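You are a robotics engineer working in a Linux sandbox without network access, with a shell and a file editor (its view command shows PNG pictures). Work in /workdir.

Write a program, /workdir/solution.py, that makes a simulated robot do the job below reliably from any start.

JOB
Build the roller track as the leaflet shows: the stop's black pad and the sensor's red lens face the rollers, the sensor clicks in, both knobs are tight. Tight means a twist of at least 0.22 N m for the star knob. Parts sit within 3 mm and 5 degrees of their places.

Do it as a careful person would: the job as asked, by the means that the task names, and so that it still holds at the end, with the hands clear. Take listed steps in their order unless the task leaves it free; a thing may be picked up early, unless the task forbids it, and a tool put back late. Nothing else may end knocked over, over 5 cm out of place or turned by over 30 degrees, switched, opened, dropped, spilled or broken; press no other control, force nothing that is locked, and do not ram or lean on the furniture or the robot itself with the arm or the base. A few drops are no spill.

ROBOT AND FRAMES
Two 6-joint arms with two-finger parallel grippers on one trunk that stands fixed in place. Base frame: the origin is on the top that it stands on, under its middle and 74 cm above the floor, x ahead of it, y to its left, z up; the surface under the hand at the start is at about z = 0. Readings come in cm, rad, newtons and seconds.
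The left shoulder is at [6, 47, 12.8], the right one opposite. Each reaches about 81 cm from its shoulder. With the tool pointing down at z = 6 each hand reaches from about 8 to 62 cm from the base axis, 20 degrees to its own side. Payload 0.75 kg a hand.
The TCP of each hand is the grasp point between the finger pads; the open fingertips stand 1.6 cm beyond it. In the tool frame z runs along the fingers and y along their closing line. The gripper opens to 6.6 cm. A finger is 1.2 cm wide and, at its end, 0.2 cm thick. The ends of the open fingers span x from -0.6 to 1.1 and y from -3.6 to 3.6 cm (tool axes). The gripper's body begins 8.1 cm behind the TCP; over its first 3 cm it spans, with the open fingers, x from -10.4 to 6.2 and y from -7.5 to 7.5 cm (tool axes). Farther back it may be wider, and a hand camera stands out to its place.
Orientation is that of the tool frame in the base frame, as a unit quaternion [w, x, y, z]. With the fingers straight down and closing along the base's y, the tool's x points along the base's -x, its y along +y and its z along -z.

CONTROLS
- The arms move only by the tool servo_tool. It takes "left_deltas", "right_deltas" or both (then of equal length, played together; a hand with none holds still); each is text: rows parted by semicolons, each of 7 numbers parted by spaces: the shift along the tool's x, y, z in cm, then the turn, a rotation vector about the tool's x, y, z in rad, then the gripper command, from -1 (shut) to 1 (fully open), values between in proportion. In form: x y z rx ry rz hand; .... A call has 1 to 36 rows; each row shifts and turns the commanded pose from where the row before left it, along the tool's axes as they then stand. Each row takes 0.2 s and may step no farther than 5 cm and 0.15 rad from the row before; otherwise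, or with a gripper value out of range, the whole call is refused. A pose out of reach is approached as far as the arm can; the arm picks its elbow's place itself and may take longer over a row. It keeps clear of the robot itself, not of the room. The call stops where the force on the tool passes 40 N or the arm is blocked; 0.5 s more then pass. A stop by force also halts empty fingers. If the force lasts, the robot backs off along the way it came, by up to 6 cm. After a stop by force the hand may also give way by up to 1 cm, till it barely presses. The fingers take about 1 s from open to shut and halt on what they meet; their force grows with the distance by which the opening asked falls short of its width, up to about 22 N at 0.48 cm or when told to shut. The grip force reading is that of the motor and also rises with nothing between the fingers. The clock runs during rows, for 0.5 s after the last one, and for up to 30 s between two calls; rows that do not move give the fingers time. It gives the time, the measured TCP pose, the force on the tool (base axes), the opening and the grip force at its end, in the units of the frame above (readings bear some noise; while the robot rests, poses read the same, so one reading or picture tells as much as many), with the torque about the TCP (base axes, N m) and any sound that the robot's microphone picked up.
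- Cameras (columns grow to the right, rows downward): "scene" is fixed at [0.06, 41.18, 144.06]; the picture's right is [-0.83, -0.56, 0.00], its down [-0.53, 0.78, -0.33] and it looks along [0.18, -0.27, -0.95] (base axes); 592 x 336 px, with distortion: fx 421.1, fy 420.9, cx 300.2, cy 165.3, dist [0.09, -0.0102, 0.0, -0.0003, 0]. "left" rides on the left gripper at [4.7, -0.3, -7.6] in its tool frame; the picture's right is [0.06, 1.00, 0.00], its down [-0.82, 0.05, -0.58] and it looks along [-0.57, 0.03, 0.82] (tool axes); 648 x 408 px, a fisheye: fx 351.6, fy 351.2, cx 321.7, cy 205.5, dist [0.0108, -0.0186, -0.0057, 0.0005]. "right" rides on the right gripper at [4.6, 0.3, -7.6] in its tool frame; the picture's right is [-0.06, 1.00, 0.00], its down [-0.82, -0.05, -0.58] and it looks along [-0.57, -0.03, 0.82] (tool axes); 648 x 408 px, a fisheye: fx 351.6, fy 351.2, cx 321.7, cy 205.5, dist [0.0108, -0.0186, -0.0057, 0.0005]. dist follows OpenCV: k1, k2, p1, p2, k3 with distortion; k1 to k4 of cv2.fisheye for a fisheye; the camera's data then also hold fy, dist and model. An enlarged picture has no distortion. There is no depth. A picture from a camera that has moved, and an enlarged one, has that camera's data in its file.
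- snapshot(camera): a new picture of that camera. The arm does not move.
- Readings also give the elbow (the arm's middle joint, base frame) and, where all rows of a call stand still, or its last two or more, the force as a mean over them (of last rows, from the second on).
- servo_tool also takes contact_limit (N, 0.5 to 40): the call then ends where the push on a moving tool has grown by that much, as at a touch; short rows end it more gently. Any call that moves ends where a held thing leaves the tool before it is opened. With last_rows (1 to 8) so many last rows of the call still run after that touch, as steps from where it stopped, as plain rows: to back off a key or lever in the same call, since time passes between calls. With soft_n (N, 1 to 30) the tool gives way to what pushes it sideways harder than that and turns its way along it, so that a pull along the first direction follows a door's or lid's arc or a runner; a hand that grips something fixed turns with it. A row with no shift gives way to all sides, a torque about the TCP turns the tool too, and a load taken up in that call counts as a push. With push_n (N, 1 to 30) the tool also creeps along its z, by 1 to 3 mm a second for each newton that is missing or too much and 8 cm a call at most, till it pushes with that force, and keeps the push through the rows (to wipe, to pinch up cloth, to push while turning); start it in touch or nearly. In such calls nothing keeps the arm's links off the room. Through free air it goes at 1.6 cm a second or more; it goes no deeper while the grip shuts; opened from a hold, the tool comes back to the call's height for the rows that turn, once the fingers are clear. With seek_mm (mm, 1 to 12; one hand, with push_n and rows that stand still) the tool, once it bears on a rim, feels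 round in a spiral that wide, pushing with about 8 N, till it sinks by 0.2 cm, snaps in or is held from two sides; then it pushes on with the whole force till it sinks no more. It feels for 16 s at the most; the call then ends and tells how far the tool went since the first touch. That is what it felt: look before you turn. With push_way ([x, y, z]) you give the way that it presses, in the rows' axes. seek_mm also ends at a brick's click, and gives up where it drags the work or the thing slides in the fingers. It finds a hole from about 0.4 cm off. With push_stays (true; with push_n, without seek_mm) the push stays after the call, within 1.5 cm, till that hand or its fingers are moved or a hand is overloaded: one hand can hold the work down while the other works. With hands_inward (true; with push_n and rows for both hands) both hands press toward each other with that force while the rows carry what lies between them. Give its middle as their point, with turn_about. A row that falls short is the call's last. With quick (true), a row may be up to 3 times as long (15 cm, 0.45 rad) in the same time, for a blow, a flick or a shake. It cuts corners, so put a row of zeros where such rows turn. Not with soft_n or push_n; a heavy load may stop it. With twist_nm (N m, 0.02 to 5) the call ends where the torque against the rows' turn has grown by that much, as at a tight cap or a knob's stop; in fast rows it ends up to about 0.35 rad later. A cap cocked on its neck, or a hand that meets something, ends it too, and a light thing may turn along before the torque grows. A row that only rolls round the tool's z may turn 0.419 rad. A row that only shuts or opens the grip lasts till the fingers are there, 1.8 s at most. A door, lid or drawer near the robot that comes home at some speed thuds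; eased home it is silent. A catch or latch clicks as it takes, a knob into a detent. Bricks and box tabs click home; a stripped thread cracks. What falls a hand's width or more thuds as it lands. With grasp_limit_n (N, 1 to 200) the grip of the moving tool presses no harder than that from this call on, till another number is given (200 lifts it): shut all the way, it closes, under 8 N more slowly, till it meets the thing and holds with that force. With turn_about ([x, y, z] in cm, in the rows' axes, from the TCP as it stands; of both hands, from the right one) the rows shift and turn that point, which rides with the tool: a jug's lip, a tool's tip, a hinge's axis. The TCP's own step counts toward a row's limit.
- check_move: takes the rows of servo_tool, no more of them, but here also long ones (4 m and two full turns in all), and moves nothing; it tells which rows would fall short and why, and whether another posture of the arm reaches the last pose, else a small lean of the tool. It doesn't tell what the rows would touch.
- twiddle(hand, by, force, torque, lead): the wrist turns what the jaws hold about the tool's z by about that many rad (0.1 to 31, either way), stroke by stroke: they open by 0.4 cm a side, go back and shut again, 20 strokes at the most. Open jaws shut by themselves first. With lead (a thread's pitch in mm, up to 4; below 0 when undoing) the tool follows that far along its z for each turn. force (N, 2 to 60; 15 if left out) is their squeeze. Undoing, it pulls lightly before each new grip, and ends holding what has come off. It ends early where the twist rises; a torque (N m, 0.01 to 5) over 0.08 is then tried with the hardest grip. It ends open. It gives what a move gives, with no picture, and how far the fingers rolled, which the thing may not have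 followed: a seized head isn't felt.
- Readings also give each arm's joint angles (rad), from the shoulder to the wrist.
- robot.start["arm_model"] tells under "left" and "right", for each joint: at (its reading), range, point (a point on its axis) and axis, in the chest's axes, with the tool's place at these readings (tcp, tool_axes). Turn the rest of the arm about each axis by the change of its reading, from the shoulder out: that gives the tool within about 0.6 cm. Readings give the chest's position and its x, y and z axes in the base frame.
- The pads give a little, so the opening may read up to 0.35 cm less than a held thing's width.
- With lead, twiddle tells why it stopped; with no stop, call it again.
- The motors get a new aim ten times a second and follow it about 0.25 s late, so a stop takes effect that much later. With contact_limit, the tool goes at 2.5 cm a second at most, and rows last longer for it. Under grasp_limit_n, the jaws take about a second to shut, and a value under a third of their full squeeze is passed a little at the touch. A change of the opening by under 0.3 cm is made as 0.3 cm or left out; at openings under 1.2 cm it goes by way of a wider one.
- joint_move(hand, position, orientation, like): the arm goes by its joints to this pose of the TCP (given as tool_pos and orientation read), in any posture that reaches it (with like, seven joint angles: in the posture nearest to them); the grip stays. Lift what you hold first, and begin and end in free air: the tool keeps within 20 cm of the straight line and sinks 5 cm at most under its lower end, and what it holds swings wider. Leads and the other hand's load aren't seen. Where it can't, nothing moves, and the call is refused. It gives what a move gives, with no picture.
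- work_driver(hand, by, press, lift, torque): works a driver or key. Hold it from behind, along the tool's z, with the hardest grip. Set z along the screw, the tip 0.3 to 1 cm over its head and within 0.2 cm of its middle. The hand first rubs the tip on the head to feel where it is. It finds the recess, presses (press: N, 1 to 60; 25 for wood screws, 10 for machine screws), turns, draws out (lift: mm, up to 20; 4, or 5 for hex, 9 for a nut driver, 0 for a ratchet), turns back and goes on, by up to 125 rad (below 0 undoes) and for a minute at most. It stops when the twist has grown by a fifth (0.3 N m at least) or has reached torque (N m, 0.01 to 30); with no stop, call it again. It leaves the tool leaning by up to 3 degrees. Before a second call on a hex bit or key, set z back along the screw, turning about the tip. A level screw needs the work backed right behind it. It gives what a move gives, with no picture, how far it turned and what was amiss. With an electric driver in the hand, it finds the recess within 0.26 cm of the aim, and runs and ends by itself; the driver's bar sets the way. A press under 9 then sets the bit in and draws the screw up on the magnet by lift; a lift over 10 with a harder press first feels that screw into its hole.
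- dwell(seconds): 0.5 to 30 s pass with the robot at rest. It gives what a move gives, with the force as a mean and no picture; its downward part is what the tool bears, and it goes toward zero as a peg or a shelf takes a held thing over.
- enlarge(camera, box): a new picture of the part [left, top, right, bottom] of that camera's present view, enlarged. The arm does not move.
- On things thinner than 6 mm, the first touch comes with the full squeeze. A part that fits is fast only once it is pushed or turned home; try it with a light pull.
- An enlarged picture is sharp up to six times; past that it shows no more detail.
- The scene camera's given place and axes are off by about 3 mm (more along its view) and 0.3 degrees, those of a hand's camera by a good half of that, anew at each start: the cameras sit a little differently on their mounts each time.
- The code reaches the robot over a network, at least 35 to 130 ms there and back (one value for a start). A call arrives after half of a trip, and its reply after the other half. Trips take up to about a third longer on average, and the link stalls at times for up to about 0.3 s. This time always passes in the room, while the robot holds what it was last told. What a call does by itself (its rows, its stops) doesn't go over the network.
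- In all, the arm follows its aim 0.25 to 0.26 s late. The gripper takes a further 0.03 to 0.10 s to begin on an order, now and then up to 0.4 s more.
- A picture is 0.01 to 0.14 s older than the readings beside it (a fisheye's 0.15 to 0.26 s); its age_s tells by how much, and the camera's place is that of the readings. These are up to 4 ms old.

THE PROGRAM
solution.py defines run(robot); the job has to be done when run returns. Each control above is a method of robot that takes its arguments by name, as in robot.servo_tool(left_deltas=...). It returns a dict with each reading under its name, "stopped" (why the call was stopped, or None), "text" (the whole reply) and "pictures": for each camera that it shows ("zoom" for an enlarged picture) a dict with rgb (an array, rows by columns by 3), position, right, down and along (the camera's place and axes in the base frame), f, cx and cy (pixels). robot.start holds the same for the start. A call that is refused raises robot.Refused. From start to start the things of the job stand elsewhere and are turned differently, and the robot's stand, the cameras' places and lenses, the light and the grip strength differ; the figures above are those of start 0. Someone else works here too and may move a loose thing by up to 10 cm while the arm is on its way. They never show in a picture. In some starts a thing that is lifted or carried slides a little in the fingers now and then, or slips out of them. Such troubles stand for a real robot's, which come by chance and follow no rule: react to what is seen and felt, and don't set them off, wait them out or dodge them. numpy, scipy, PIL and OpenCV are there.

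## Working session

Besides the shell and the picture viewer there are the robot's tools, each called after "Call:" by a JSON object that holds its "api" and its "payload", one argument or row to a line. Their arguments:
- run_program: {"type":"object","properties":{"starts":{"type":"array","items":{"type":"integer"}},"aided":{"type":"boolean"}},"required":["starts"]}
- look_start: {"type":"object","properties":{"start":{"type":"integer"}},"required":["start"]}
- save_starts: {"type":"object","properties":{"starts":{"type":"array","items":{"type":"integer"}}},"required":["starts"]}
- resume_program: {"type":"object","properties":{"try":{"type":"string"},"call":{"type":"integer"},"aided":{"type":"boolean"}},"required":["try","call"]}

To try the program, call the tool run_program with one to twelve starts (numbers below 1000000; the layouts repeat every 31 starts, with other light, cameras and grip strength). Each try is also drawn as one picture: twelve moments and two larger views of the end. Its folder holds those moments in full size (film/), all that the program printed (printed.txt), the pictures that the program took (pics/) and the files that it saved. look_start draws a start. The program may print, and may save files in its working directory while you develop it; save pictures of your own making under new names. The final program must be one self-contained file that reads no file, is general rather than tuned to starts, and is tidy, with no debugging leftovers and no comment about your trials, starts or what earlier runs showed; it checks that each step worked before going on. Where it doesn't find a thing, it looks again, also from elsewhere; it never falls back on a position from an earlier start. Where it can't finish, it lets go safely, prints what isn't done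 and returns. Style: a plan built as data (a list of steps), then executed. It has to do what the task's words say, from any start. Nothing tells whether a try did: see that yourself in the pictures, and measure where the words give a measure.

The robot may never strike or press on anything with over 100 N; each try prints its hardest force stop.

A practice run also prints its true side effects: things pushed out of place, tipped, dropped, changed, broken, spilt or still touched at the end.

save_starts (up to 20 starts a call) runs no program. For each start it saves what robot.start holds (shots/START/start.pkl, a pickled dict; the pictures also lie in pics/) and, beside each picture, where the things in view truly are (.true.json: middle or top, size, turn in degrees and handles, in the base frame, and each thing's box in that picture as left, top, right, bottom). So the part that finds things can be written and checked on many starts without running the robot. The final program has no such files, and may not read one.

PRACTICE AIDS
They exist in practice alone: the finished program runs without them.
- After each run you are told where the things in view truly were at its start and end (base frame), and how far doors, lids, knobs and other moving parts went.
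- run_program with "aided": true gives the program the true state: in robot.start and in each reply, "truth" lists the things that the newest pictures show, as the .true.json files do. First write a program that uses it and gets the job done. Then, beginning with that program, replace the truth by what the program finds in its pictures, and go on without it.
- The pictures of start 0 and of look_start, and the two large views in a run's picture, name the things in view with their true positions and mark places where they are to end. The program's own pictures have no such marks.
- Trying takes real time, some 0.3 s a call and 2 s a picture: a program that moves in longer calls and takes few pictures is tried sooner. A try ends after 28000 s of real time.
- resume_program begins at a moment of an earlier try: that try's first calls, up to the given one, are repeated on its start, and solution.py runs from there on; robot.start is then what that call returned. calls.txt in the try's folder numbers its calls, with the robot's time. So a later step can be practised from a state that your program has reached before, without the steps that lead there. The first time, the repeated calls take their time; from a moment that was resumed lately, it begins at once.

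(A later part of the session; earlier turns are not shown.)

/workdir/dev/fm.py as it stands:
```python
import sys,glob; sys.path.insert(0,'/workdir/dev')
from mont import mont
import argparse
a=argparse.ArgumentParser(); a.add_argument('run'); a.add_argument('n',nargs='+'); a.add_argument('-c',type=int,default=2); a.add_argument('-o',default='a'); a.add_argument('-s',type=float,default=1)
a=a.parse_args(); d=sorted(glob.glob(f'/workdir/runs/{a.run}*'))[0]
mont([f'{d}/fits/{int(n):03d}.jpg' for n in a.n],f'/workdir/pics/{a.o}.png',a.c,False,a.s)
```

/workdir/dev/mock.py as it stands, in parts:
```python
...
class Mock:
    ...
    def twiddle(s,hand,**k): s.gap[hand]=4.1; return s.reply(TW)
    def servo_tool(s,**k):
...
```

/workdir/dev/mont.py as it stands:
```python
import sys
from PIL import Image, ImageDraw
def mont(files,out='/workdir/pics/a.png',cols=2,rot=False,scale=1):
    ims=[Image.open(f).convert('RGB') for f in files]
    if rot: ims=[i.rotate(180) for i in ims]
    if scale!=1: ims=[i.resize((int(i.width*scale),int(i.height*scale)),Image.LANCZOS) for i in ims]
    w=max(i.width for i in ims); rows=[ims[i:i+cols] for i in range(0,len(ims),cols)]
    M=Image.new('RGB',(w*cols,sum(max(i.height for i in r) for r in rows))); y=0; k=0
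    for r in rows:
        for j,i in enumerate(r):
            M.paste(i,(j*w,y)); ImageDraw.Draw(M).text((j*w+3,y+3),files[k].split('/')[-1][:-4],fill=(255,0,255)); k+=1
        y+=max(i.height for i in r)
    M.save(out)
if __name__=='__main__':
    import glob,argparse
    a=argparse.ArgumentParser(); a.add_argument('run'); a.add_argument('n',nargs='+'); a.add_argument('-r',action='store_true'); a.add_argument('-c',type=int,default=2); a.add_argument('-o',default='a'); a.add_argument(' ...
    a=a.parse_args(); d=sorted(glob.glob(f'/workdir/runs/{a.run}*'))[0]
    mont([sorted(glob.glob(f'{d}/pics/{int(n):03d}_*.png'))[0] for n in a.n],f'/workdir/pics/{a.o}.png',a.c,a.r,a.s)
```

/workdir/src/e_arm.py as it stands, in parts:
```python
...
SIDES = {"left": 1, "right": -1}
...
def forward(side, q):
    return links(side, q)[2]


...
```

Call:
{"api": "run_program", "payload": {
  "starts": [3],
  "aided": true
}}

```text
start 3: the program ran to its end; ended at 486 s after 269 calls; force stops 0; side effects: none; picture: runs/014_start3/film.png
truly, at the start (base frame, cm): track frame middle [33.4, 2.1, 3.2], turned -91.0 degrees; steel roller middle [36.9, 36.5, 2.2], turned -96.0 degrees; steel roller middle [31.7, -19.2, 2.2], turned -88.0 degrees; steel roller middle [35.8, 25.3, 2.2], turned -96.0 degrees; steel roller middle [32.1, -30.4, 2.2], turned -88.0 degrees; brake roller middle [36.4, 30.9, 2.2], turned -96.0 degrees; brake roller middle [31.9, -24.8, 2.2], turned -88.0 degrees; end stop middle [34.6, -47.3, 2.5], turned -83.0 degrees; guide rail middle [54.3, 26.2, 0.8], turned -85.0 degrees; guide rail middle [54.5, -7.2, 0.8], turned -95.0 degrees; star knob middle [37.5, 51.8, 1.3], turned -20.0 degrees; star knob middle [62.7,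 37.5, 1.3], turned 93.0 degrees; photo sensor middle [56.2, -29.4, 1.0], turned 133.0 degrees; roller cradle middle [31.9, -24.9, 1.3], turned -88.0 degrees; roller cradle middle [36.3, 30.8, 1.3], turned -96.0 degrees; leaflet middle [68.7, -2.6, 13.3], turned -92.0 degrees
truly, at the end (base frame, cm): track frame middle [33.4, 2.2, 3.2], turned -91.0 degrees; steel roller middle [36.9, 36.5, 2.2], turned -96.0 degrees; steel roller middle [31.7, -19.2, 2.2], turned -88.0 degrees; steel roller middle [35.8, 25.3, 2.2], turned -96.0 degrees; steel roller middle [32.1, -30.4, 2.2], turned -88.0 degrees; brake roller middle [36.4, 30.9, 2.2], turned -96.0 degrees; brake roller middle [31.9, -24.8, 2.2], turned -88.0 degrees; end stop middle [34.6, -47.3, 2.5], turned -83.0 degrees; guide rail middle [20.6, 4.7, 4.9], turned -91.0 degrees; guide rail middle [43.4, 4.2, 4.9], turned -91.0 degrees; star knob middle [20.6, 4.7, 7.6], turned -92.0 degrees; star knob middle [39.9, 11.9, 1.3], turned -62.0 degrees; photo sensor middle [46.1, -9.6, 4.4], turned -91.0 degrees; leaflet middle [68.7, -2.6, 13.3], turned -92.0 degrees; roller cradle middle [36.3, 30.8, 1.3], turned -96.0 degrees; roller cradle middle [31.9, -24.9, 1.3], turned -88.0 degrees
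```

```bash
cd /workdir && awk '/STEP/{p=1} p' runs/014_start3/dev.log | grep -vE 'travel|settled' | cut -c1-330 | head -130; cat runs/014_start3/printed.txt | head
```

```text
47|77 ==== STEP 8 guide rail
47|77 plan guide rail [('right', 57, '3', [55.0, -7.0]), ('right', 57, '3', [44.0, 4.0])]
51|102 fit#26  right  x1.7 guide rail m0.94 n155 d0.20/0.2 e[ 0.61  0.01 -0.02]
54|104 fit#27  right  x1.7 guide rail m0.98 n177 d0.11/0.1 e[ 0.65 -0.11 -0.01]
58|110 GRIP guide rail 1.95 [ 0.06  0.06  0.05 -0.05  0.24  0.05]
60|113 plan guide rail [('right', 108, '0', [55.0, -7.0]), ('right', 108, '3', [44.0, 4.0])]
63|119 fit#28  right  x2.0 guide rail m0.98 n136 d0.10/0.3 e[ 0.82  0.2  -0.01] ; frame m0.91 n92 d0.18/0.3 e[ 0.76  0.14 -0.  ]
64|119 fit#29  scene z x1.5 guide rail m0.99 n153 d0.06/0.8 e[0.71 0.15 0.05] ; frame m0.97 n191 d0.02/0.0 e[ 0.74  0.14 -0.  ]
65|119 fit#30  left z x2.3 guide rail m0.85 n288 d0.37/0.3 e[0.75 0.13 0.05] ; frame m0.76 n374 d0.36/0.1 e[ 0.74  0.14 -0.  ]
65|119 inhand [-0.18 -0.    1.75] [173.03  -0.47  46.94] sd [0.04 0.02 0.05 0.26 0.12 0.13]
73|128 gate 2.32 [ 0.02  0.05  1.73  0.01 -0.29  0.11] [0.5 0.4 0.5]
74|130 gate 1.21 [-0.01 -0.02  0.59 -0.13 -0.12  0.05] [1.5 0.1 1.6]
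75|131 down [ 0.01  0.02  0.01 -0.21 -0.15 -0.09] [-5.4 -6.4  3.6]
82|139 fit#31  right  x1.0 guide rail m0.97 n175 d0.21/0.8 e[ 0.81 -0.02 -0.01] ; frame m0.91 n354 d0.04/0.0 e[ 0.77  0.03 -0.  ]
82|139 SEATED? guide rail True [0.07 0.05 0.34] [-0.06 11.35  4.28]
82|139 ==== STEP 9 guide rail
82|139 plan guide rail [('left', 9, '0', [55.0, 26.0]), ('left', 9, '0', [21.0, 5.0])]
87|156 fit#32  left  x0.8 cradle m0.88 n132 d0.08/0.1 e[0.95 0.16 0.  ] ; guide rail m0.89 n124 d0.08/0.1 e[ 0.85 -0.   -0.02]
90|159 fit#33  left  x0.9 cradle m0.96 n93 d0.04/0.1 e[0.99 0.12 0.  ] ; guide rail m0.96 n156 d0.06/0.1 e[ 0.87  0.06 -0.01]
94|165 GRIP guide rail 1.95 [ 0.02  0.11  0.16  0.15 -0.03  0.19]
96|168 plan guide rail [('left', 108, '0', [55.0, 26.0]), ('left', 108, '0', [21.0, 5.0])]
99|176 fit#34  left  x1.3 guide rail m0.98 n163 d0.09/0.2 e[0.83 0.14 0.06] ; frame m0.90 n20 d0.12/0.1 e[ 0.76  0.03 -0.  ]
100|176 fit#35  scene z x0.4 guide rail m0.63 n18 d0.03/0.0 e[ 0.8   0.08 -0.02] ; frame m0.94 n68 d0.03/0.0 e[0.79 0.01 0.  ]
101|176 fit#36  right z x3.0 guide rail m0.92 n229 d0.31/0.6 e[ 0.81  0.07 -0.03] ; frame m0.84 n352 d0.29/0.3 e[0.78 0.02 0.  ]
101|176 inhand [ 0.25 -0.01  1.84] [-179.37   -0.04   -0.29] sd [0.04 0.03 0.05 0.37 0.13 0.14]
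107|184 gate 2.32 [-0.03  0.09  1.79  0.1  -0.06  0.23] [ 0.6 -0.3  1.9]
108|186 gate 1.21 [-0.03  0.03  0.68 -0.03 -0.16  0.14] [-0.3 -0.4  1.4]
109|187 down [-0.04  0.01  0.06 -0.11  0.05  0.13] [-0.7 -1.   6.9]
116|196 fit#37  left  x1.0 guide rail m0.99 n130 d0.13/0.3 e[ 0.72  0.21 -0.03] ; frame m0.89 n168 d0.06/0.2 e[0.75 0.05 0.01]
116|196 SEATED? guide rail True [0.04 0.04 0.14] [  0.03 -11.36   4.18]
116|196 ==== STEP 10 star knob
116|196 plan star knob [('left', 3, '3', [64.0, 37.0]), ('left', 3, '3', [44.0, 4.0])]
119|204 sort star knob ['23.0/0.96', '19.2/0.93', '19.0/0.94']
119|204 fit#38  left  x0.5 star knob m0.96 n41 d0.14/0.3 e[ 0.97 -0.07 -0.05]
122|207 fit#39  left  x1.1 star knob m0.96 n60 d0.08/0.3 e[ 1.11 -0.06 -0.05]
126|213 GRIP star knob 3.25 [ 0.04 -0.04  0.35 -0.01  0.23  0.01]
128|216 plan star knob [('left', 84, '0', [63.0, 38.0]), ('left', 84, '3', [44.0, 4.0])]
132|228 fit#40  left  x1.5 star knob m0.75 n86 d0.20/0.3 e[ 0.72 -0.15 -0.2 ] ; frame m0.92 n71 d0.12/0.1 e[0.69 0.07 0.01]
133|228 fit#41  scene z x0.8 star knob m0.00 n0 d0.08/0.0 e[ 0.76 -0.05 -0.04] ; frame m0.92 n49 d0.08/0.1 e[ 0.74 -0.01  0.01]
134|228 fit#42  right z x1.5 star knob m0.70 n69 d0.14/0.2 e[ 0.75 -0.04 -0.04] ; frame m0.90 n142 d0.08/0.1 e[0.74 0.   0.01]
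134|228 inhand [-0.06  0.01  2.42] [-155.79  -89.77   -0.39] sd [0.03 0.04 0.05 0.51 0.45 0.49]
142|237 gate 0.75 [-0.02 -0.01  0.67  0.01  0.12  0.01] [ 7.6 -7.9  5. ]
142|237 CAUGHT
143|251   >> servo_tool {'push_n': 8, 'seek_mm': 4, 'push_way': [-0.0012521666987426769, -0.0018169783413377427, 0.9999975653311691]} stopped in row 2 (left hand): it sank and bears again, or is held from two sides; the commanded pose is now the measured one the left tool went since the first touch: [-0.03, 0.03, -0.32]|stopped 
143|251 sought [-0.11  0.06  0.34  2.71  2.76  0.4 ] [-4.8  5.8 -5. ] [0. 0. 0. 0. 0. 0.]
144|252 down [-0.08  0.32  1.25  1.14  0.54  0.07] [-7.1  8.2 -0.7]
151|260 fit#43  left  x1.2 star knob m0.05 n37 d0.13/0.1 e[ 4.26 -7.78  5.64] ; frame m0.81 n137 d0.15/0.1 e[0.73 0.   0.01]
151|260 SEATED? star knob False [0. 0. 0.] [ 0.   11.39  5.67]
151|260 ==== STEP 11 star knob
151|260 plan star knob [('left', 0, '0', [39.0, 52.0]), ('left', 0, '0', [21.0, 5.0])]
154|268 sort star knob ['21.9/0.96', '17.9/0.93', '17.8/0.93']
154|268 fit#44  left  x0.8 star knob m0.96 n40 d0.29/0.4 e[ 1.1   0.06 -0.05]
157|271 fit#45  left  x1.0 star knob m0.96 n59 d0.07/0.1 e[ 0.85 -0.03 -0.05]
162|278 GRIP star knob 3.25 [ 0.09 -0.08  0.14  0.23  0.39 -0.25]
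164|281 plan star knob [('left', 84, '0', [38.0, 52.0]), ('left', 84, '0', [21.0, 5.0])]
167|290 fit#46  left  x1.2 star knob m0.76 n84 d0.06/0.4 e[0.81 0.1  0.08] ; frame m0.82 n238 d0.10/0.1 e[ 0.73 -0.1   0.02]
168|290 fit#47  scene z x0.5 star knob m0.00 n0 d0.05/0.0 e[ 0.84  0.07 -0.02] ; frame m0.74 n29 d0.06/0.0 e[ 0.76 -0.08  0.02]
169|290 fit#48  right z x1.7 star knob m0.70 n59 d0.05/0.6 e[ 0.85  0.09 -0.02] ; frame m0.88 n137 d0.06/0.2 e[ 0.77 -0.06  0.02]
169|290 inhand [-0.12  0.01  2.59] [  0.01 179.5    0.04] sd [0.04 0.03 0.05 0.57 0.7  0.49]
177|300 gate 0.75 [ 0.2   0.16  0.74  0.44 -0.74  0.54] [ 0.1  0.5 12.7]
177|300 CAUGHT
178|316   >> servo_tool {'push_n': 8, 'seek_mm': 4, 'push_way': [0.0051802527640981985, -0.008946473526218425, 0.9999465613685288]} None the left tool went since the first touch: [-0.24, 0.14, -0.15]
178|316 sought [-0.06  0.11  0.6  -0.47 -1.55 -0.85] [-0.6  2.1 10.2] [-0.44  2.22 -1.29  0.38  1.26  0.67]
179|318 down [-0.07  0.12  0.58  0.07 -0.45  0.06] [-4.5 13.4 21.8]
186|326 fit#49  left  x2.4 star knob m0.97 n57 d0.59/0.6 e[ 0.84 -0.11 -0.68] ; frame m0.88 n239 d0.13/0.3 e[ 0.78 -0.17  0.02]
186|326 SEATED? star knob True [0.01 0.08 0.55] [ -0.   -11.32   6.21]
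186|326 ==== STEP 7 sensor
186|326 plan sensor [('right', 37, '2', [55.0, -31.0]), ('right', 37, '0', [29.0, 4.0]), ('right', 33, '6', [29.0, 4.0]), ('right', 33, '6', [12.0, -18.0]), ('right', 25, '0', [12.0, -18.0]), ('right', 25, '0', [46.0, -10.0])]
191|354 sort sensor ['28.0/0.83', '19.4/0.70']
191|354 fit#50  right  x0.2 sensor m0.83 n65 d0.09/0.2 e[ 0.55 -0.18 -0.  ]
194|357 fit#51  right  x1.3 sensor m0.84 n101 d0.11/0.1 e[ 0.48 -0.23 -0.  ]
198|364 GRIP sensor 2.08 [-0.03 -0.06  0.15  0.11 -0.04  0.31]
200|367 plan sensor [('right', 40, '0', [55.0, -31.0]), ('right', 40, '0', [29.0, 4.0]), ('right', 33, '6', [29.0, 4.0]), ('right', 33, '6', [12.0, -18.0]), ('right', 25, '0', [12.0, -18.0]), ('right', 25, '0', [46.0, -10.0])]
206|393 fit#52  right  x2.3 sensor m0.83 n142 d0.12/1.3 e[ 0.8   0.12 -0.24] ; frame m0.91 n101 d0.16/0.2 e[ 0.7  -0.1   0.02]
207|393 fit#53  scene z x1.2 sensor m0.00 n0 d0.07/0.1 e[0.73 0.12 0.02] ; frame m0.85 n83 d0.09/0.1 e[ 0.72 -0.07  0.01]
207|393 inhand [-1.89 -0.01  1.  ] [-70.31  70.11 -68.45] sd [0.02 0.05 0.03 0.36 0.24 0.57]
213|402 plan sensor [('right', 33, '6', [29.0, 4.0]), ('right', 33, '6', [12.0, -18.0]), ('right', 25, '0', [12.0, -18.0]), ('right', 25, '0', [46.0, -10.0])]
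216|408 sort sensor ['25.7/0.87', '17.0/0.74']
216|408 fit#54  right  x1.8 frame m0.83 n195 d0.16/0.2 e[ 0.73 -0.05  0.02] ; sensor m0.84 n54 d0.22/0.3 e[0.7 0.1 0. ]
219|411 fit#55  right  x1.5 frame m0.82 n164 d0.07/0.1 e[ 0.74 -0.04  0.01] ; sensor m0.92 n83 d0.10/0.3 e[0.78 0.04 0.  ]
223|417 GRIP sensor 2.08 [-0.17 -0.04 -0.03  0.13 -0.04  0.08]
225|420 plan sensor [('right', 40, '0', [29.0, 4.0]), ('right', 40, '6', [12.0, -18.0]), ('right', 25, '0', [12.0, -18.0]), ('right', 25, '0', [46.0, -10.0])]
229|431 fit#56  right  x0.8 sensor m0.93 n108 d0.18/0.8 e[ 0.51  0.4  -0.23] ; frame m0.00 n0 d0.00/0.0 e[ 0.74 -0.03  0.01]
230|431 fit#57  scene z x0.0 sensor m0.00 n0 d0.00/0.0 e[ 0.52  0.36 -0.06] ; frame m0.00 n0 d0.00/0.0 e[ 0.74 -0.03  0.01]
230|431 inhand [-1.59 -0.    3.34] [-99.19  99.43 -43.68] sd [0.03 0.04 0.05 0.3  0.36 0.46]
236|440 plan sensor [('right', 25, '0', [12.0, -18.0]), ('right', 25, '0', [46.0, -10.0])]
239|445 sort sensor ['20.6/0.87', '17.5/0.85']
239|445 fit#58  right  x0.3 sensor m0.87 n44 d0.15/0.5 e[0.6  0.42 0.  ]
242|448 fit#59  right  x0.3 sensor m0.95 n69 d0.02/0.2 e[0.51 0.31 0.  ]
246|454 GRIP sensor 2.08 [ 0.1   0.03  0.09  0.05 -0.1   0.45]
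248|457 plan sensor [('right', 40, '0', [12.0, -18.0]), ('right', 40, '0', [46.0, -10.0])]
251|465 fit#60  right  x1.1 sensor m0.78 n94 d0.05/0.3 e[ 0.57 -0.   -0.05] ; frame m0.91 n116 d0.08/0.1 e[ 0.74 -0.03  0.01]
252|465 fit#61  scene z x1.4 sensor m0.91 n10 d0.04/0.1 e[ 0.63 -0.02 -0.04] ; frame m0.94 n136 d0.07/0.1 e[ 0.73 -0.01  0.01]
253|465 fit#62  left z x2.0 sensor m0.48 n72 d0.13/0.2 e[ 0.62 -0.01 -0.02] ; frame m0.81 n156 d0.13/0.1 e[ 0.71 -0.02  0.01]
253|465 inhand [0.18 0.01 4.32] [ 127.3  -127.11    0.37] sd [0.03 0.04 0.07 0.43 0.36 0.52]
260|474 gate 1.8 [-0.04  0.06  1.57  0.05  0.08  0.2 ] [3.  2.6 3.2]
260|474 CAUGHT
261|476   >> servo_tool {'push_n': 8, 'seek_mm': 4, 'push_way': [0.0014843012549703995, 0.004428081453561449, 0.9999890944127466]} stopped in row 2 (right hand): it sank and bears again, or is held from two sides; the commanded pose is now the measured one the right tool went since the first touch: [-0.04, -0.04, -0.83]|stopped 
261|476 sought [-0.02  0.04  0.71  0.33  0.35 -0.03] [-3.  -4.2  1. ] [0. 0. 0. 0. 0. 0.]
262|478 down [-0.04  0.06  0.7   0.39  0.41 -0.03] [-6.3 -5.9  4.2]
269|486 fit#63  right  x1.5 sensor m0.82 n37 d0.43/0.4 e[ 0.66 -0.02 -0.65] ; frame m0.96 n75 d0.06/0.0 e[ 0.67 -0.01  0.01]
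269|486 SEATED? sensor True [0.03 0.09 0.4 ] [13.68 14.17  1.99]
269|486 left off [ 0.75  0.08  0.16 -1.62 -2.9   1.29] sd [0.07 0.1  0.16 0.06 0.12 0.17] sag [-0.22 -0.69 -0.4  -0.44 -0.08  0.42] fr [0.33 0.86 0.6  0.54 0.07 0.5 ]
269|486 right off [-2.07 -0.22 -0.08  4.76 -0.48 -0.84] sd [0.06 0.1  0.16 0.06 0.1  0.15] sag [-0.01 -0.34 -0.39 -0.22  0.17 -0.17] fr [0.32 0.64 0.36 0.28 0.14 0.3 ]
269|486    frame [34.13  2.17  3.27] -92 e[ 0.71 -0.03  0.01]
269|486    cradle [37.26 30.93  1.3 ] 84 e[ 0.96  0.13 -0.  ]
269|486    cradle [ 32.43 -24.81   1.3 ] 91 e[0.53 0.09 0.  ]
269|486    brake roller [37.27 30.94  2.2 ] 84 e[ 0.87  0.04 -0.  ]
269|486    brake roller [ 32.45 -24.79   2.2 ] 91 e[ 0.55  0.01 -0.  ]
269|486    steel roller [36.64 25.38  2.2 ] 84 e[ 0.84  0.08 -0.  ]
269|486    steel roller [37.88 36.51  2.2 ] 84 e[ 0.98  0.01 -0.  ]
269|486    steel roller [ 32.57 -30.39   2.2 ] 91 e[ 0.47  0.01 -0.  ]
269|486    steel roller [ 32.31 -19.2    2.2 ] 91 e[ 0.61  0.   -0.  ]
269|486    leaflet [69.68 -2.73 13.25] -3 e[ 0.98 -0.13 -0.05]
269|486    bench [17.9   4.85 49.99] -0 
269|486    guide rail [21.41  4.75  4.94] 88 e[0.81 0.05 0.04]
269|486    guide rail [44.11  4.2   5.09] 88 e[0.71 0.   0.19]
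269|486    end stop [ 35.   -47.27   2.5 ] -83 e[ 0.4   0.03 -0.  ]
269|486    sensor [46.88 -9.61  4.15] -92 e[ 0.78 -0.01 -0.25]
269|486    star knob [44.15  4.15  6.95] 178 e[ 4.25 -7.75  5.65]
269|486    star knob [21.44  4.76  7.44] -32 e[ 0.84  0.06 -0.16]
269|486 real 520s cpu 41s pics 61
```

View /workdir/runs/014_start3/film.png

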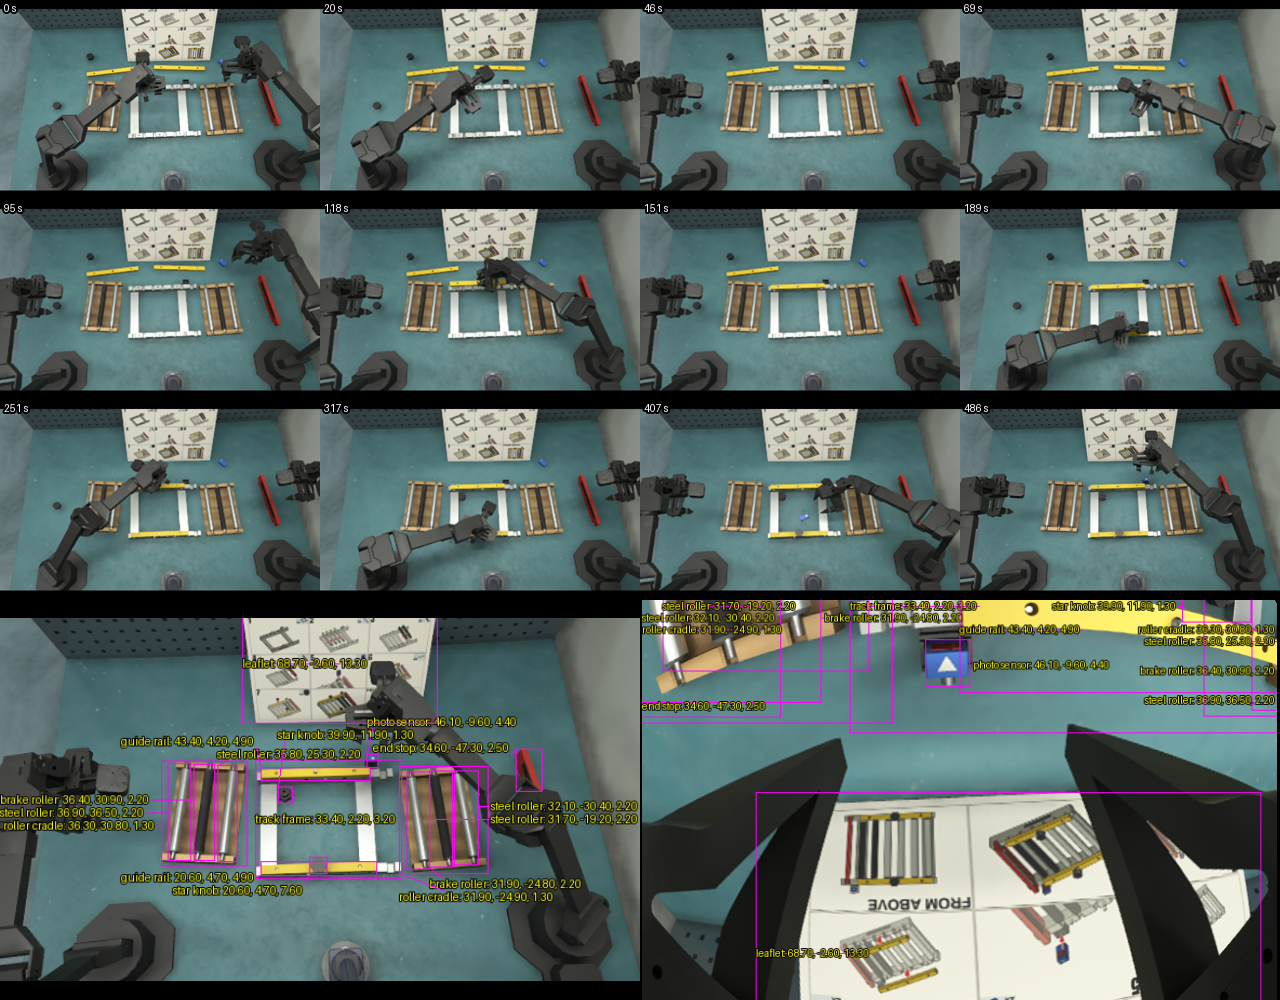

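```bash
cd /workdir && ls runs/014_start3 | head; sed -n '140,147p;176,181p;259,263p' runs/014_start3/calls.txt | cut -c1-700; grep '>>' runs/014_start3/dev.log | cut -c1-900; python3 - <<'E'
import pickle,numpy as np
exec(open('/workdir/dev/ld.py').read())
M=pickle.load(open('/workdir/runs/014_start3/moves.pkl','rb'))
for m in M:
    if m[-1] in list(range(138,148))+list(range(174,182))+list(range(258,265)):
        s=SIDES[m[0]]
        print(m[-1],'goal',forward(s,m[1])[:3,3],'read',forward(s,m[2])[:3,3],'aim',forward(s,m[3])[:3,3],'aim-read',np.degrees(m[3]-m[2]),m[-2])
E
python3 dev/fm.py 014 40 42 43 46 48 49 60 62 63 -c 3 -s 0.8
```

```text
calls.txt
dev.log
film
film.png
fits
moves.pkl
pics
printed.txt
solution.py
140 234.8 s servo_tool
141 235.8 s servo_tool
142 237.2 s servo_tool
143 250.7 s servo_tool
144 251.9 s servo_tool
145 253.5 s servo_tool
146 254.9 s servo_tool
147 256.3 s servo_tool
176 298.1 s servo_tool
177 299.7 s servo_tool
178 316.5 s servo_tool
179 317.9 s servo_tool
180 319.1 s servo_tool
181 320.5 s servo_tool
259 472.0 s servo_tool
260 473.6 s servo_tool
261 476.2 s servo_tool
262 477.8 s servo_tool
263 479.0 s servo_tool
143|251   >> servo_tool {'push_n': 8, 'seek_mm': 4, 'push_way': [-0.0012521666987426769, -0.0018169783413377427, 0.9999975653311691]} stopped in row 2 (left hand): it sank and bears again, or is held from two sides; the commanded pose is now the measured one the left tool went since the first touch: [-0.03, 0.03, -0.32]|stopped in row 2 (left hand): it sank and bears again, or is held from two sides; the commanded pose is now the measured one
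178|316   >> servo_tool {'push_n': 8, 'seek_mm': 4, 'push_way': [0.0051802527640981985, -0.008946473526218425, 0.9999465613685288]} None the left tool went since the first touch: [-0.24, 0.14, -0.15]
261|476   >> servo_tool {'push_n': 8, 'seek_mm': 4, 'push_way': [0.0014843012549703995, 0.004428081453561449, 0.9999890944127466]} stopped in row 2 (right hand): it sank and bears again, or is held from two sides; the commanded pose is now the measured one the right tool went since the first touch: [-0.04, -0.04, -0.83]|stopped in row 2 (right hand): it sank and bears again, or is held from two sides; the commanded pose is now the measured one
138 goal [43.68  4.86  9.53] read [43.64  4.9   9.22] aim [43.6   4.47 10.6 ] aim-read [ 0.29 -0.25 -2.22  0.1   0.93  0.07] [-1.9  2.1 -0.6]
139 goal [43.68  4.86  9.53] read [43.64  4.89  9.22] aim [43.6   4.47 10.6 ] aim-read [ 0.28 -0.25 -2.2   0.09  0.94  0.07] [-1.7  2.2 -0.9]
140 goal [43.67  4.86  9.53] read [43.63  4.89  9.21] aim [43.6   4.47 10.6 ] aim-read [ 0.28 -0.26 -2.21  0.09  0.93  0.07] [-1.1  1.9  0.3]
141 goal [43.67  4.85  9.53] read [43.63  4.88  9.21] aim [43.6   4.47 10.6 ] aim-read [ 0.27 -0.26 -2.21  0.09  0.95  0.07] [-0.5  2.1 -0.4]
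142 goal [43.68  4.86  8.43] read [43.69  4.87  8.95] aim [43.85  4.63 10.53] aim-read [-0.03 -1.77  0.31  0.2  -0.8   0.33] [ 7.6 -7.9  5. ]
144 goal [43.67  4.86  8.08] read [43.72  4.6   9.52] aim [43.94  4.69  9.16] aim-read [-0.16  0.02  0.64 -0.18 -0.77 -0.24] [-7.1  8.2 -0.7]
146 goal [43.71  4.64 11.2 ] read [43.78  4.53 12.12] aim [44.02  4.67 12.27] aim-read [-0.23 -0.79  1.26 -0.12 -0.98  0.04] [-4.3  3.6 -1.8]
147 goal [43.33  5.06 14.12] read [43.47  4.94 15.63] aim [43.59  5.17 16.48] aim-read [-0.2  -2.38  2.96 -0.16 -1.67 -0.1 ] [ 1.7 -0.8 -0.1]
174 goal [21.05  5.52  9.71] read [21.16  5.55  9.61] aim [21.41  5.28 10.47] aim-read [-0.35 -0.82 -0.46  0.38 -0.19 -0.52] [-0.1  0.3 -2.4]
175 goal [21.05  5.53  9.7 ] read [21.18  5.54  9.72] aim [21.41  5.3  10.47] aim-read [-0.33 -0.68 -0.46  0.38 -0.13 -0.52] [ 0.5 -1.2 -2.1]
176 goal [21.05  5.52  9.73] read [21.19  5.52  9.75] aim [21.41  5.3  10.47] aim-read [-0.33 -0.67 -0.41  0.38 -0.14 -0.52] [ 0.8 -1.3 -1.1]
177 goal [21.06  5.52  8.61] read [21.27  5.56  9.18] aim [21.25  5.71  7.96] aim-read [-0.31  1.13  0.71  0.6  -0.87 -0.65] [ 0.1  0.5 12.7]
179 goal [21.06  5.52  8.26] read [21.04  5.67  9.03] aim [21.39  5.36  7.96] aim-read [-0.32  1.61 -0.39  0.1  -0.93  0.84] [-4.5 13.4 21.8]
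181 goal [21.18  5.73  9.58] read [21.04  6.08  8.43] aim [21.31  5.42 10.34] aim-read [-0.06 -1.88 -0.99  0.09 -0.29  0.56] [ 0.   0.7 -2.3]
258 goal [46.24 -9.5   8.09] read [46.3  -9.35  8.17] aim [46.36 -8.95  9.8 ] aim-read [ 0.34 -1.73  0.09 -0.25 -0.65 -0.19] [-4.4 -3.7 -1.6]
259 goal [46.26 -9.5   8.09] read [46.3  -9.51  7.96] aim [46.31 -9.27  9.45] aim-read [ 0.32 -1.7   0.3  -0.42 -0.46 -0.19] [ 2.3  2.4 -0.8]
260 goal [46.26 -9.5   6.99] read [46.31 -9.46  7.36] aim [46.19 -9.11  8.36] aim-read [ 0.34 -1.42  0.69  0.02 -0.85  0.36] [3.  2.6 3.2]
262 goal [46.25 -9.5   5.59] read [46.28 -9.49  6.49] aim [46.3  -9.38  5.77] aim-read [ 0.15  0.64  0.22 -0.24 -0.72 -0.05] [-6.3 -5.9  4.2]
264 goal [46.34 -9.43  8.32] read [46.52 -9.29  8.79] aim [46.57 -9.07 10.05] aim-read [ 0.13 -1.26 -0.06 -0.02 -0.26 -0.01] [-0.6  0.8 -3.1]
```

View /workdir/pics/a.png

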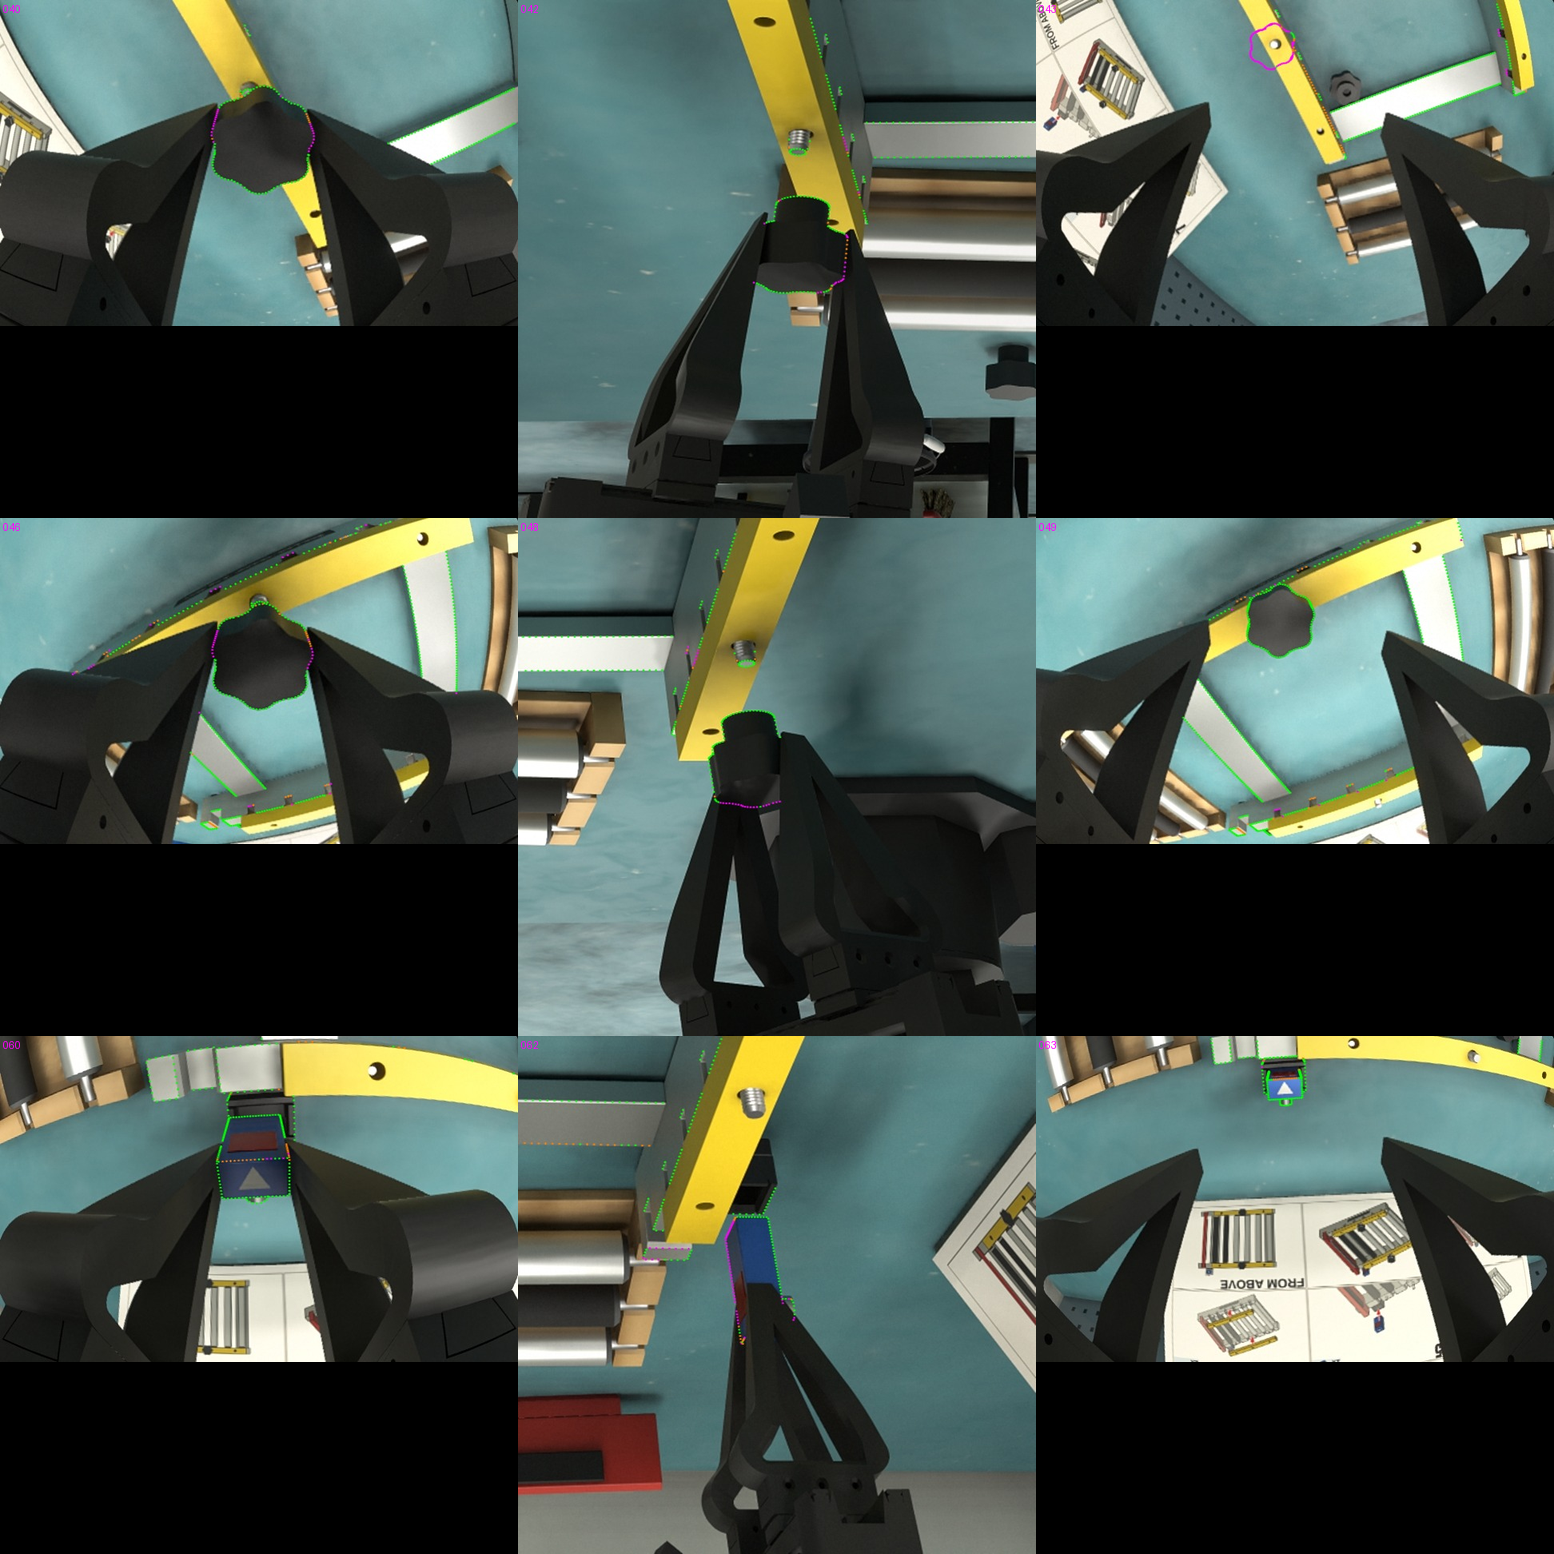

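```bash
cd /workdir && cat > solution.py <<'E'
import numpy as np
def show(tag,r):
    print(tag, r.get('t'), r.get('left_tool_pos'), r.get('left_orientation'), 'F',r.get('left_wrist_force'),'T',r.get('left_ft_torque'),'gap',r.get('left_finger_gap'),'q',r.get('left_joint angles'))
    print('   ', [l for l in r['text'].split('\n') if not l.startswith(('left_','right_','t:','chest'))], [k for k in r if not k.startswith(('left_','right_'))])
def look(robot):
    r=robot.snapshot(camera='right')
    tr=r['truth']['things'] if isinstance(r['truth'],dict) else r['truth']
    for t in tr:
        if t['name'] in('star knob',): print('      ',t['name'],t['centre'],t['yaw'],t.get('size'))
def run(robot):
    show('start',robot.start); look(robot)
    r=robot.servo_tool(left_deltas=';'.join(['0 0 0.25 0 0 0 -1']*8)); show('down',r); look(robot)
    for k in range(5):
        r=robot.twiddle(hand='left',by=12,lead=1.25,torque=0.3); show('tw',r); look(robot)
    r=robot.servo_tool(left_deltas=';'.join(['0 0 -0.5 0 0 0 0.5']*8)); show('up',r); look(robot)
E
```

```text
(no output)
```

Call:
{"api": "resume_program", "payload": {
  "try": "014_start3",
  "call": 176,
  "aided": true
}}

```text
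start 3: the program ran to its end; ended at 350 s after 15 calls; force stops 0; side effects: none; picture: runs/015_start3/film.png
truly, at the start (base frame, cm): track frame middle [33.4, 2.1, 3.2], turned -91.0 degrees; steel roller middle [36.9, 36.5, 2.2], turned -96.0 degrees; steel roller middle [31.7, -19.2, 2.2], turned -88.0 degrees; steel roller middle [35.8, 25.3, 2.2], turned -96.0 degrees; steel roller middle [32.1, -30.4, 2.2], turned -88.0 degrees; brake roller middle [36.4, 30.9, 2.2], turned -96.0 degrees; brake roller middle [31.9, -24.8, 2.2], turned -88.0 degrees; end stop middle [34.6, -47.3, 2.5], turned -83.0 degrees; guide rail middle [54.3, 26.2, 0.8], turned -85.0 degrees; guide rail middle [54.5, -7.2, 0.8], turned -95.0 degrees; star knob middle [37.5, 51.8, 1.3], turned -20.0 degrees; star knob middle [62.7, 37.5, 1.3], turned 93.0 degrees; photo sensor middle [56.2, -29.4, 1.0], turned 133.0 degrees; roller cradle middle [31.9, -24.9, 1.3], turned -88.0 degrees; roller cradle middle [36.3, 30.8, 1.3], turned -96.0 degrees; leaflet middle [68.7, -2.6, 13.3], turned -92.0 degrees
truly, at the end (base frame, cm): track frame middle [33.4, 2.1, 3.2], turned -91.0 degrees; steel roller middle [36.9, 36.5, 2.2], turned -96.0 degrees; steel roller middle [31.7, -19.2, 2.2], turned -88.0 degrees; steel roller middle [35.8, 25.3, 2.2], turned -96.0 degrees; steel roller middle [32.1, -30.4, 2.2], turned -88.0 degrees; brake roller middle [36.4, 30.9, 2.2], turned -96.0 degrees; brake roller middle [31.9, -24.8, 2.2], turned -88.0 degrees; end stop middle [34.6, -47.3, 2.5], turned -83.0 degrees; guide rail middle [20.7, 4.5, 4.9], turned -91.0 degrees; guide rail middle [43.4, 4.2, 4.9], turned -91.0 degrees; star knob middle [14.9, 5.4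, 1.5], turned 89.0 degrees; star knob middle [39.9, 11.9, 1.3], turned -62.0 degrees; photo sensor middle [56.2, -29.4, 1.0], turned 133.0 degrees; roller cradle middle [31.9, -24.9, 1.3], turned -88.0 degrees; roller cradle middle [36.3, 30.8, 1.3], turned -96.0 degrees
axes', 'fingers rolled', 'strokes', 'truth', 'pictures']
       star knob [14.9, 5.4, 1.5] 89.0 [3.4, 3.4, 2.5]
       star knob [39.9, 11.9, 1.3] -62.0 [3.4, 3.4, 2.5]
tw 341.3 [21.12, 5.18, 9.3] [-0.012, 0.354, 0.935, 0.003] F [-0.5, -1.3, 1.0] T [0.03, -0.01, 0.02] gap 0.0 q [1.216, 0.37, 0.0, 1.52, 0.016, 1.274, 0.487]
    ['fingers rolled: 0.0', 'strokes: 0', 'stopped: the jaws are shut, and hold nothing'] ['stopped', 'text', 't', 'chest position', 'chest axes', 'fingers rolled', 'strokes', 'truth', 'pictures']
       star knob [14.9, 5.4, 1.5] 89.0 [3.4, 3.4, 2.5]
       star knob [39.9, 11.9, 1.3] -62.0 [3.4, 3.4, 2.5]
tw 343.5 [21.12, 5.2, 9.28] [-0.013, 0.354, 0.935, 0.003] F [0.7, -1.3, 0.2] T [0.04, 0.05, 0.01] gap 0.0 q [1.216, 0.37, 0.0, 1.52, 0.016, 1.274, 0.487]
    ['fingers rolled: 0.0', 'strokes: 0', 'stopped: the jaws are shut, and hold nothing'] ['stopped', 'text', 't', 'chest position', 'chest axes', 'fingers rolled', 'strokes', 'truth', 'pictures']
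       star knob [14.9, 5.4, 1.5] 89.0 [3.4, 3.4, 2.5]
       star knob [39.9, 11.9, 1.3] -62.0 [3.4, 3.4, 2.5]
tw 345.7 [21.13, 5.21, 9.23] [-0.013, 0.354, 0.935, 0.003] F [0.7, -0.5, 0.9] T [0.07, 0.05, -0.02] gap 0.0 q [1.216, 0.37, 0.0, 1.52, 0.016, 1.274, 0.487]
    ['fingers rolled: 0.0', 'strokes: 0', 'stopped: the jaws are shut, and hold nothing'] ['stopped', 'text', 't', 'chest position', 'chest axes', 'fingers rolled', 'strokes', 'truth', 'pictures']
       star knob [14.9, 5.4, 1.5] 89.0 [3.4, 3.4, 2.5]
       star knob [39.9, 11.9, 1.3] -62.0 [3.4, 3.4, 2.5]
tw 347.9 [21.13, 5.22, 9.22] [-0.013, 0.354, 0.935, 0.003] F [1.2, -1.6, 1.2] T [0.03, -0.02, 0.0] gap 0.0 q [1.216, 0.37, 0.0, 1.52, 0.016, 1.272, 0.487]
    ['fingers rolled: 0.0', 'strokes: 0', 'stopped: the jaws are shut, and hold nothing'] ['stopped', 'text', 't', 'chest position', 'chest axes', 'fingers rolled', 'strokes', 'truth', 'pictures']
       star knob [14.9, 5.4, 1.5] 89.0 [3.4, 3.4, 2.5]
       star knob [39.9, 11.9, 1.3] -62.0 [3.4, 3.4, 2.5]
up 350.1 [21.06, 5.34, 12.21] [-0.022, 0.355, 0.934, 0.014] F [-0.8, -0.5, -2.7] T [-0.04, 0.0, -0.07] gap 4.95 q [1.216, 0.358, 0.0, 1.438, 0.016, 1.398, 0.487]
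    ["left joints allow a turn about the tool's z of: [3.491, -2.443]"] ['stopped', 'text', 't', "left joints allow a turn about the tool's z of", 'chest position', 'chest axes', 'truth', 'pictures']
       star knob [14.9, 5.4, 1.5] 89.0 [3.4, 3.4, 2.5]
       star knob [39.9, 11.9, 1.3] -62.0 [3.4, 3.4, 2.5]
```

```bash
cd /workdir && head -16 runs/015_start3/printed.txt | cut -c1-420; ls runs/015_start3/*
```

```text
start 298.1 [21.2, 5.5, 9.75] [-0.022, 0.266, 0.964, 0.014] F [0.5, -2.1, -2.0] T [-0.01, 0.06, 0.05] gap 3.25 q [1.211, 0.374, 0.0, 1.496, 0.021, 1.321, 0.665]
    ["left joints allow a turn about the tool's z of: [3.665, -2.269]"] ['stopped', 'text', 't', "left joints allow a turn about the tool's z of", 'chest position', 'chest axes', 'truth', 'pictures', 'arm_model']
       star knob [20.8, 4.5, 8.2] -91.0 [3.4, 3.4, 2.5]
       star knob [39.9, 11.9, 1.3] -62.0 [3.4, 3.4, 2.5]
down 300.4 [21.31, 5.25, 9.16] [-0.013, 0.265, 0.964, 0.002] F [-0.1, -1.9, 8.4] T [0.17, 0.13, 0.01] gap 3.25 q [1.211, 0.37, 0.0, 1.522, 0.021, 1.269, 0.665]
    ["left joints allow a turn about the tool's z of: [3.665, -2.269]"] ['stopped', 'text', 't', "left joints allow a turn about the tool's z of", 'chest position', 'chest axes', 'truth', 'pictures']
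       star knob [20.9, 4.2, 7.7] -91.0 [3.4, 3.4, 2.5]
       star knob [39.9, 11.9, 1.3] -62.0 [3.4, 3.4, 2.5]
tw 339.1 [21.12, 5.17, 9.32] [-0.012, 0.354, 0.935, 0.003] F [0.7, -1.1, 1.0] T [0.07, 0.04, -0.02] gap 0.0 q [1.216, 0.37, 0.0, 1.518, 0.016, 1.274, 0.487]
    ['fingers rolled: 3.316', 'strokes: 2', 'stopped: the grip shut on nothing'] ['stopped', 'text', 't', 'chest position', 'chest axes', 'fingers rolled', 'strokes', 'truth', 'pictures']
       star knob [14.9, 5.4, 1.5] 89.0 [3.4, 3.4, 2.5]
       star knob [39.9, 11.9, 1.3] -62.0 [3.4, 3.4, 2.5]
tw 341.3 [21.12, 5.18, 9.3] [-0.012, 0.354, 0.935, 0.003] F [-0.5, -1.3, 1.0] T [0.03, -0.01, 0.02] gap 0.0 q [1.216, 0.37, 0.0, 1.52, 0.016, 1.274, 0.487]
    ['fingers rolled: 0.0', 'strokes: 0', 'stopped: the jaws are shut, and hold nothing'] ['stopped', 'text', 't', 'chest position', 'chest axes', 'fingers rolled', 'strokes', 'truth', 'pictures']
       star knob [14.9, 5.4, 1.5] 89.0 [3.4, 3.4, 2.5]
       star knob [39.9, 11.9, 1.3] -62.0 [3.4, 3.4, 2.5]
runs/015_start3/calls.txt
runs/015_start3/film.png
runs/015_start3/printed.txt
runs/015_start3/solution.py

runs/015_start3/film:
00_0s.png
01_20s.png
02_46s.png
03_64s.png
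04_81s.png
05_100s.png
06_124s.png
07_151s.png
08_178s.png
09_214s.png
10_281s.png
11_350s.png

runs/015_start3/pics:
212_right.json
212_right.png
214_right.json
214_right.png
217_right.json
217_right.png
219_right.json
219_right.png
221_right.json
221_right.png
223_right.json
223_right.png
225_right.json
225_right.png
227_right.json
227_right.png
```

```bash
cd /workdir && python3 - <<'E'
s=open('solution.py').read()
i=s.index("    r=robot.servo_tool(left_deltas=';'.join(['0 0 0.25")
s=s[:i]+'''    import time
    for k in range(6):
        t=time.time(); r=robot.twiddle(hand='left',by=10,lead=1.25,torque=0.3); show('tw %.0f'%(time.time()-t),r); look(robot)
        if r['stopped']: break
    r=robot.servo_tool(left_deltas=';'.join(['0 0 -0.5 0 0 0 0.5']*8)); show('up',r); look(robot)
'''
s=s.replace("if t['name'] in('star knob',): print('      ',t['name'],t['centre'],t['yaw'],t.get('size'))","if t['name'] in('star knob',) and t['centre'][2]>3: print('      ',t)").replace(", [k for k in r if not k.startswith(('left_','right_'))])",")")
open('solution.py','w').write(s)
E
```

```text
(no output)
```

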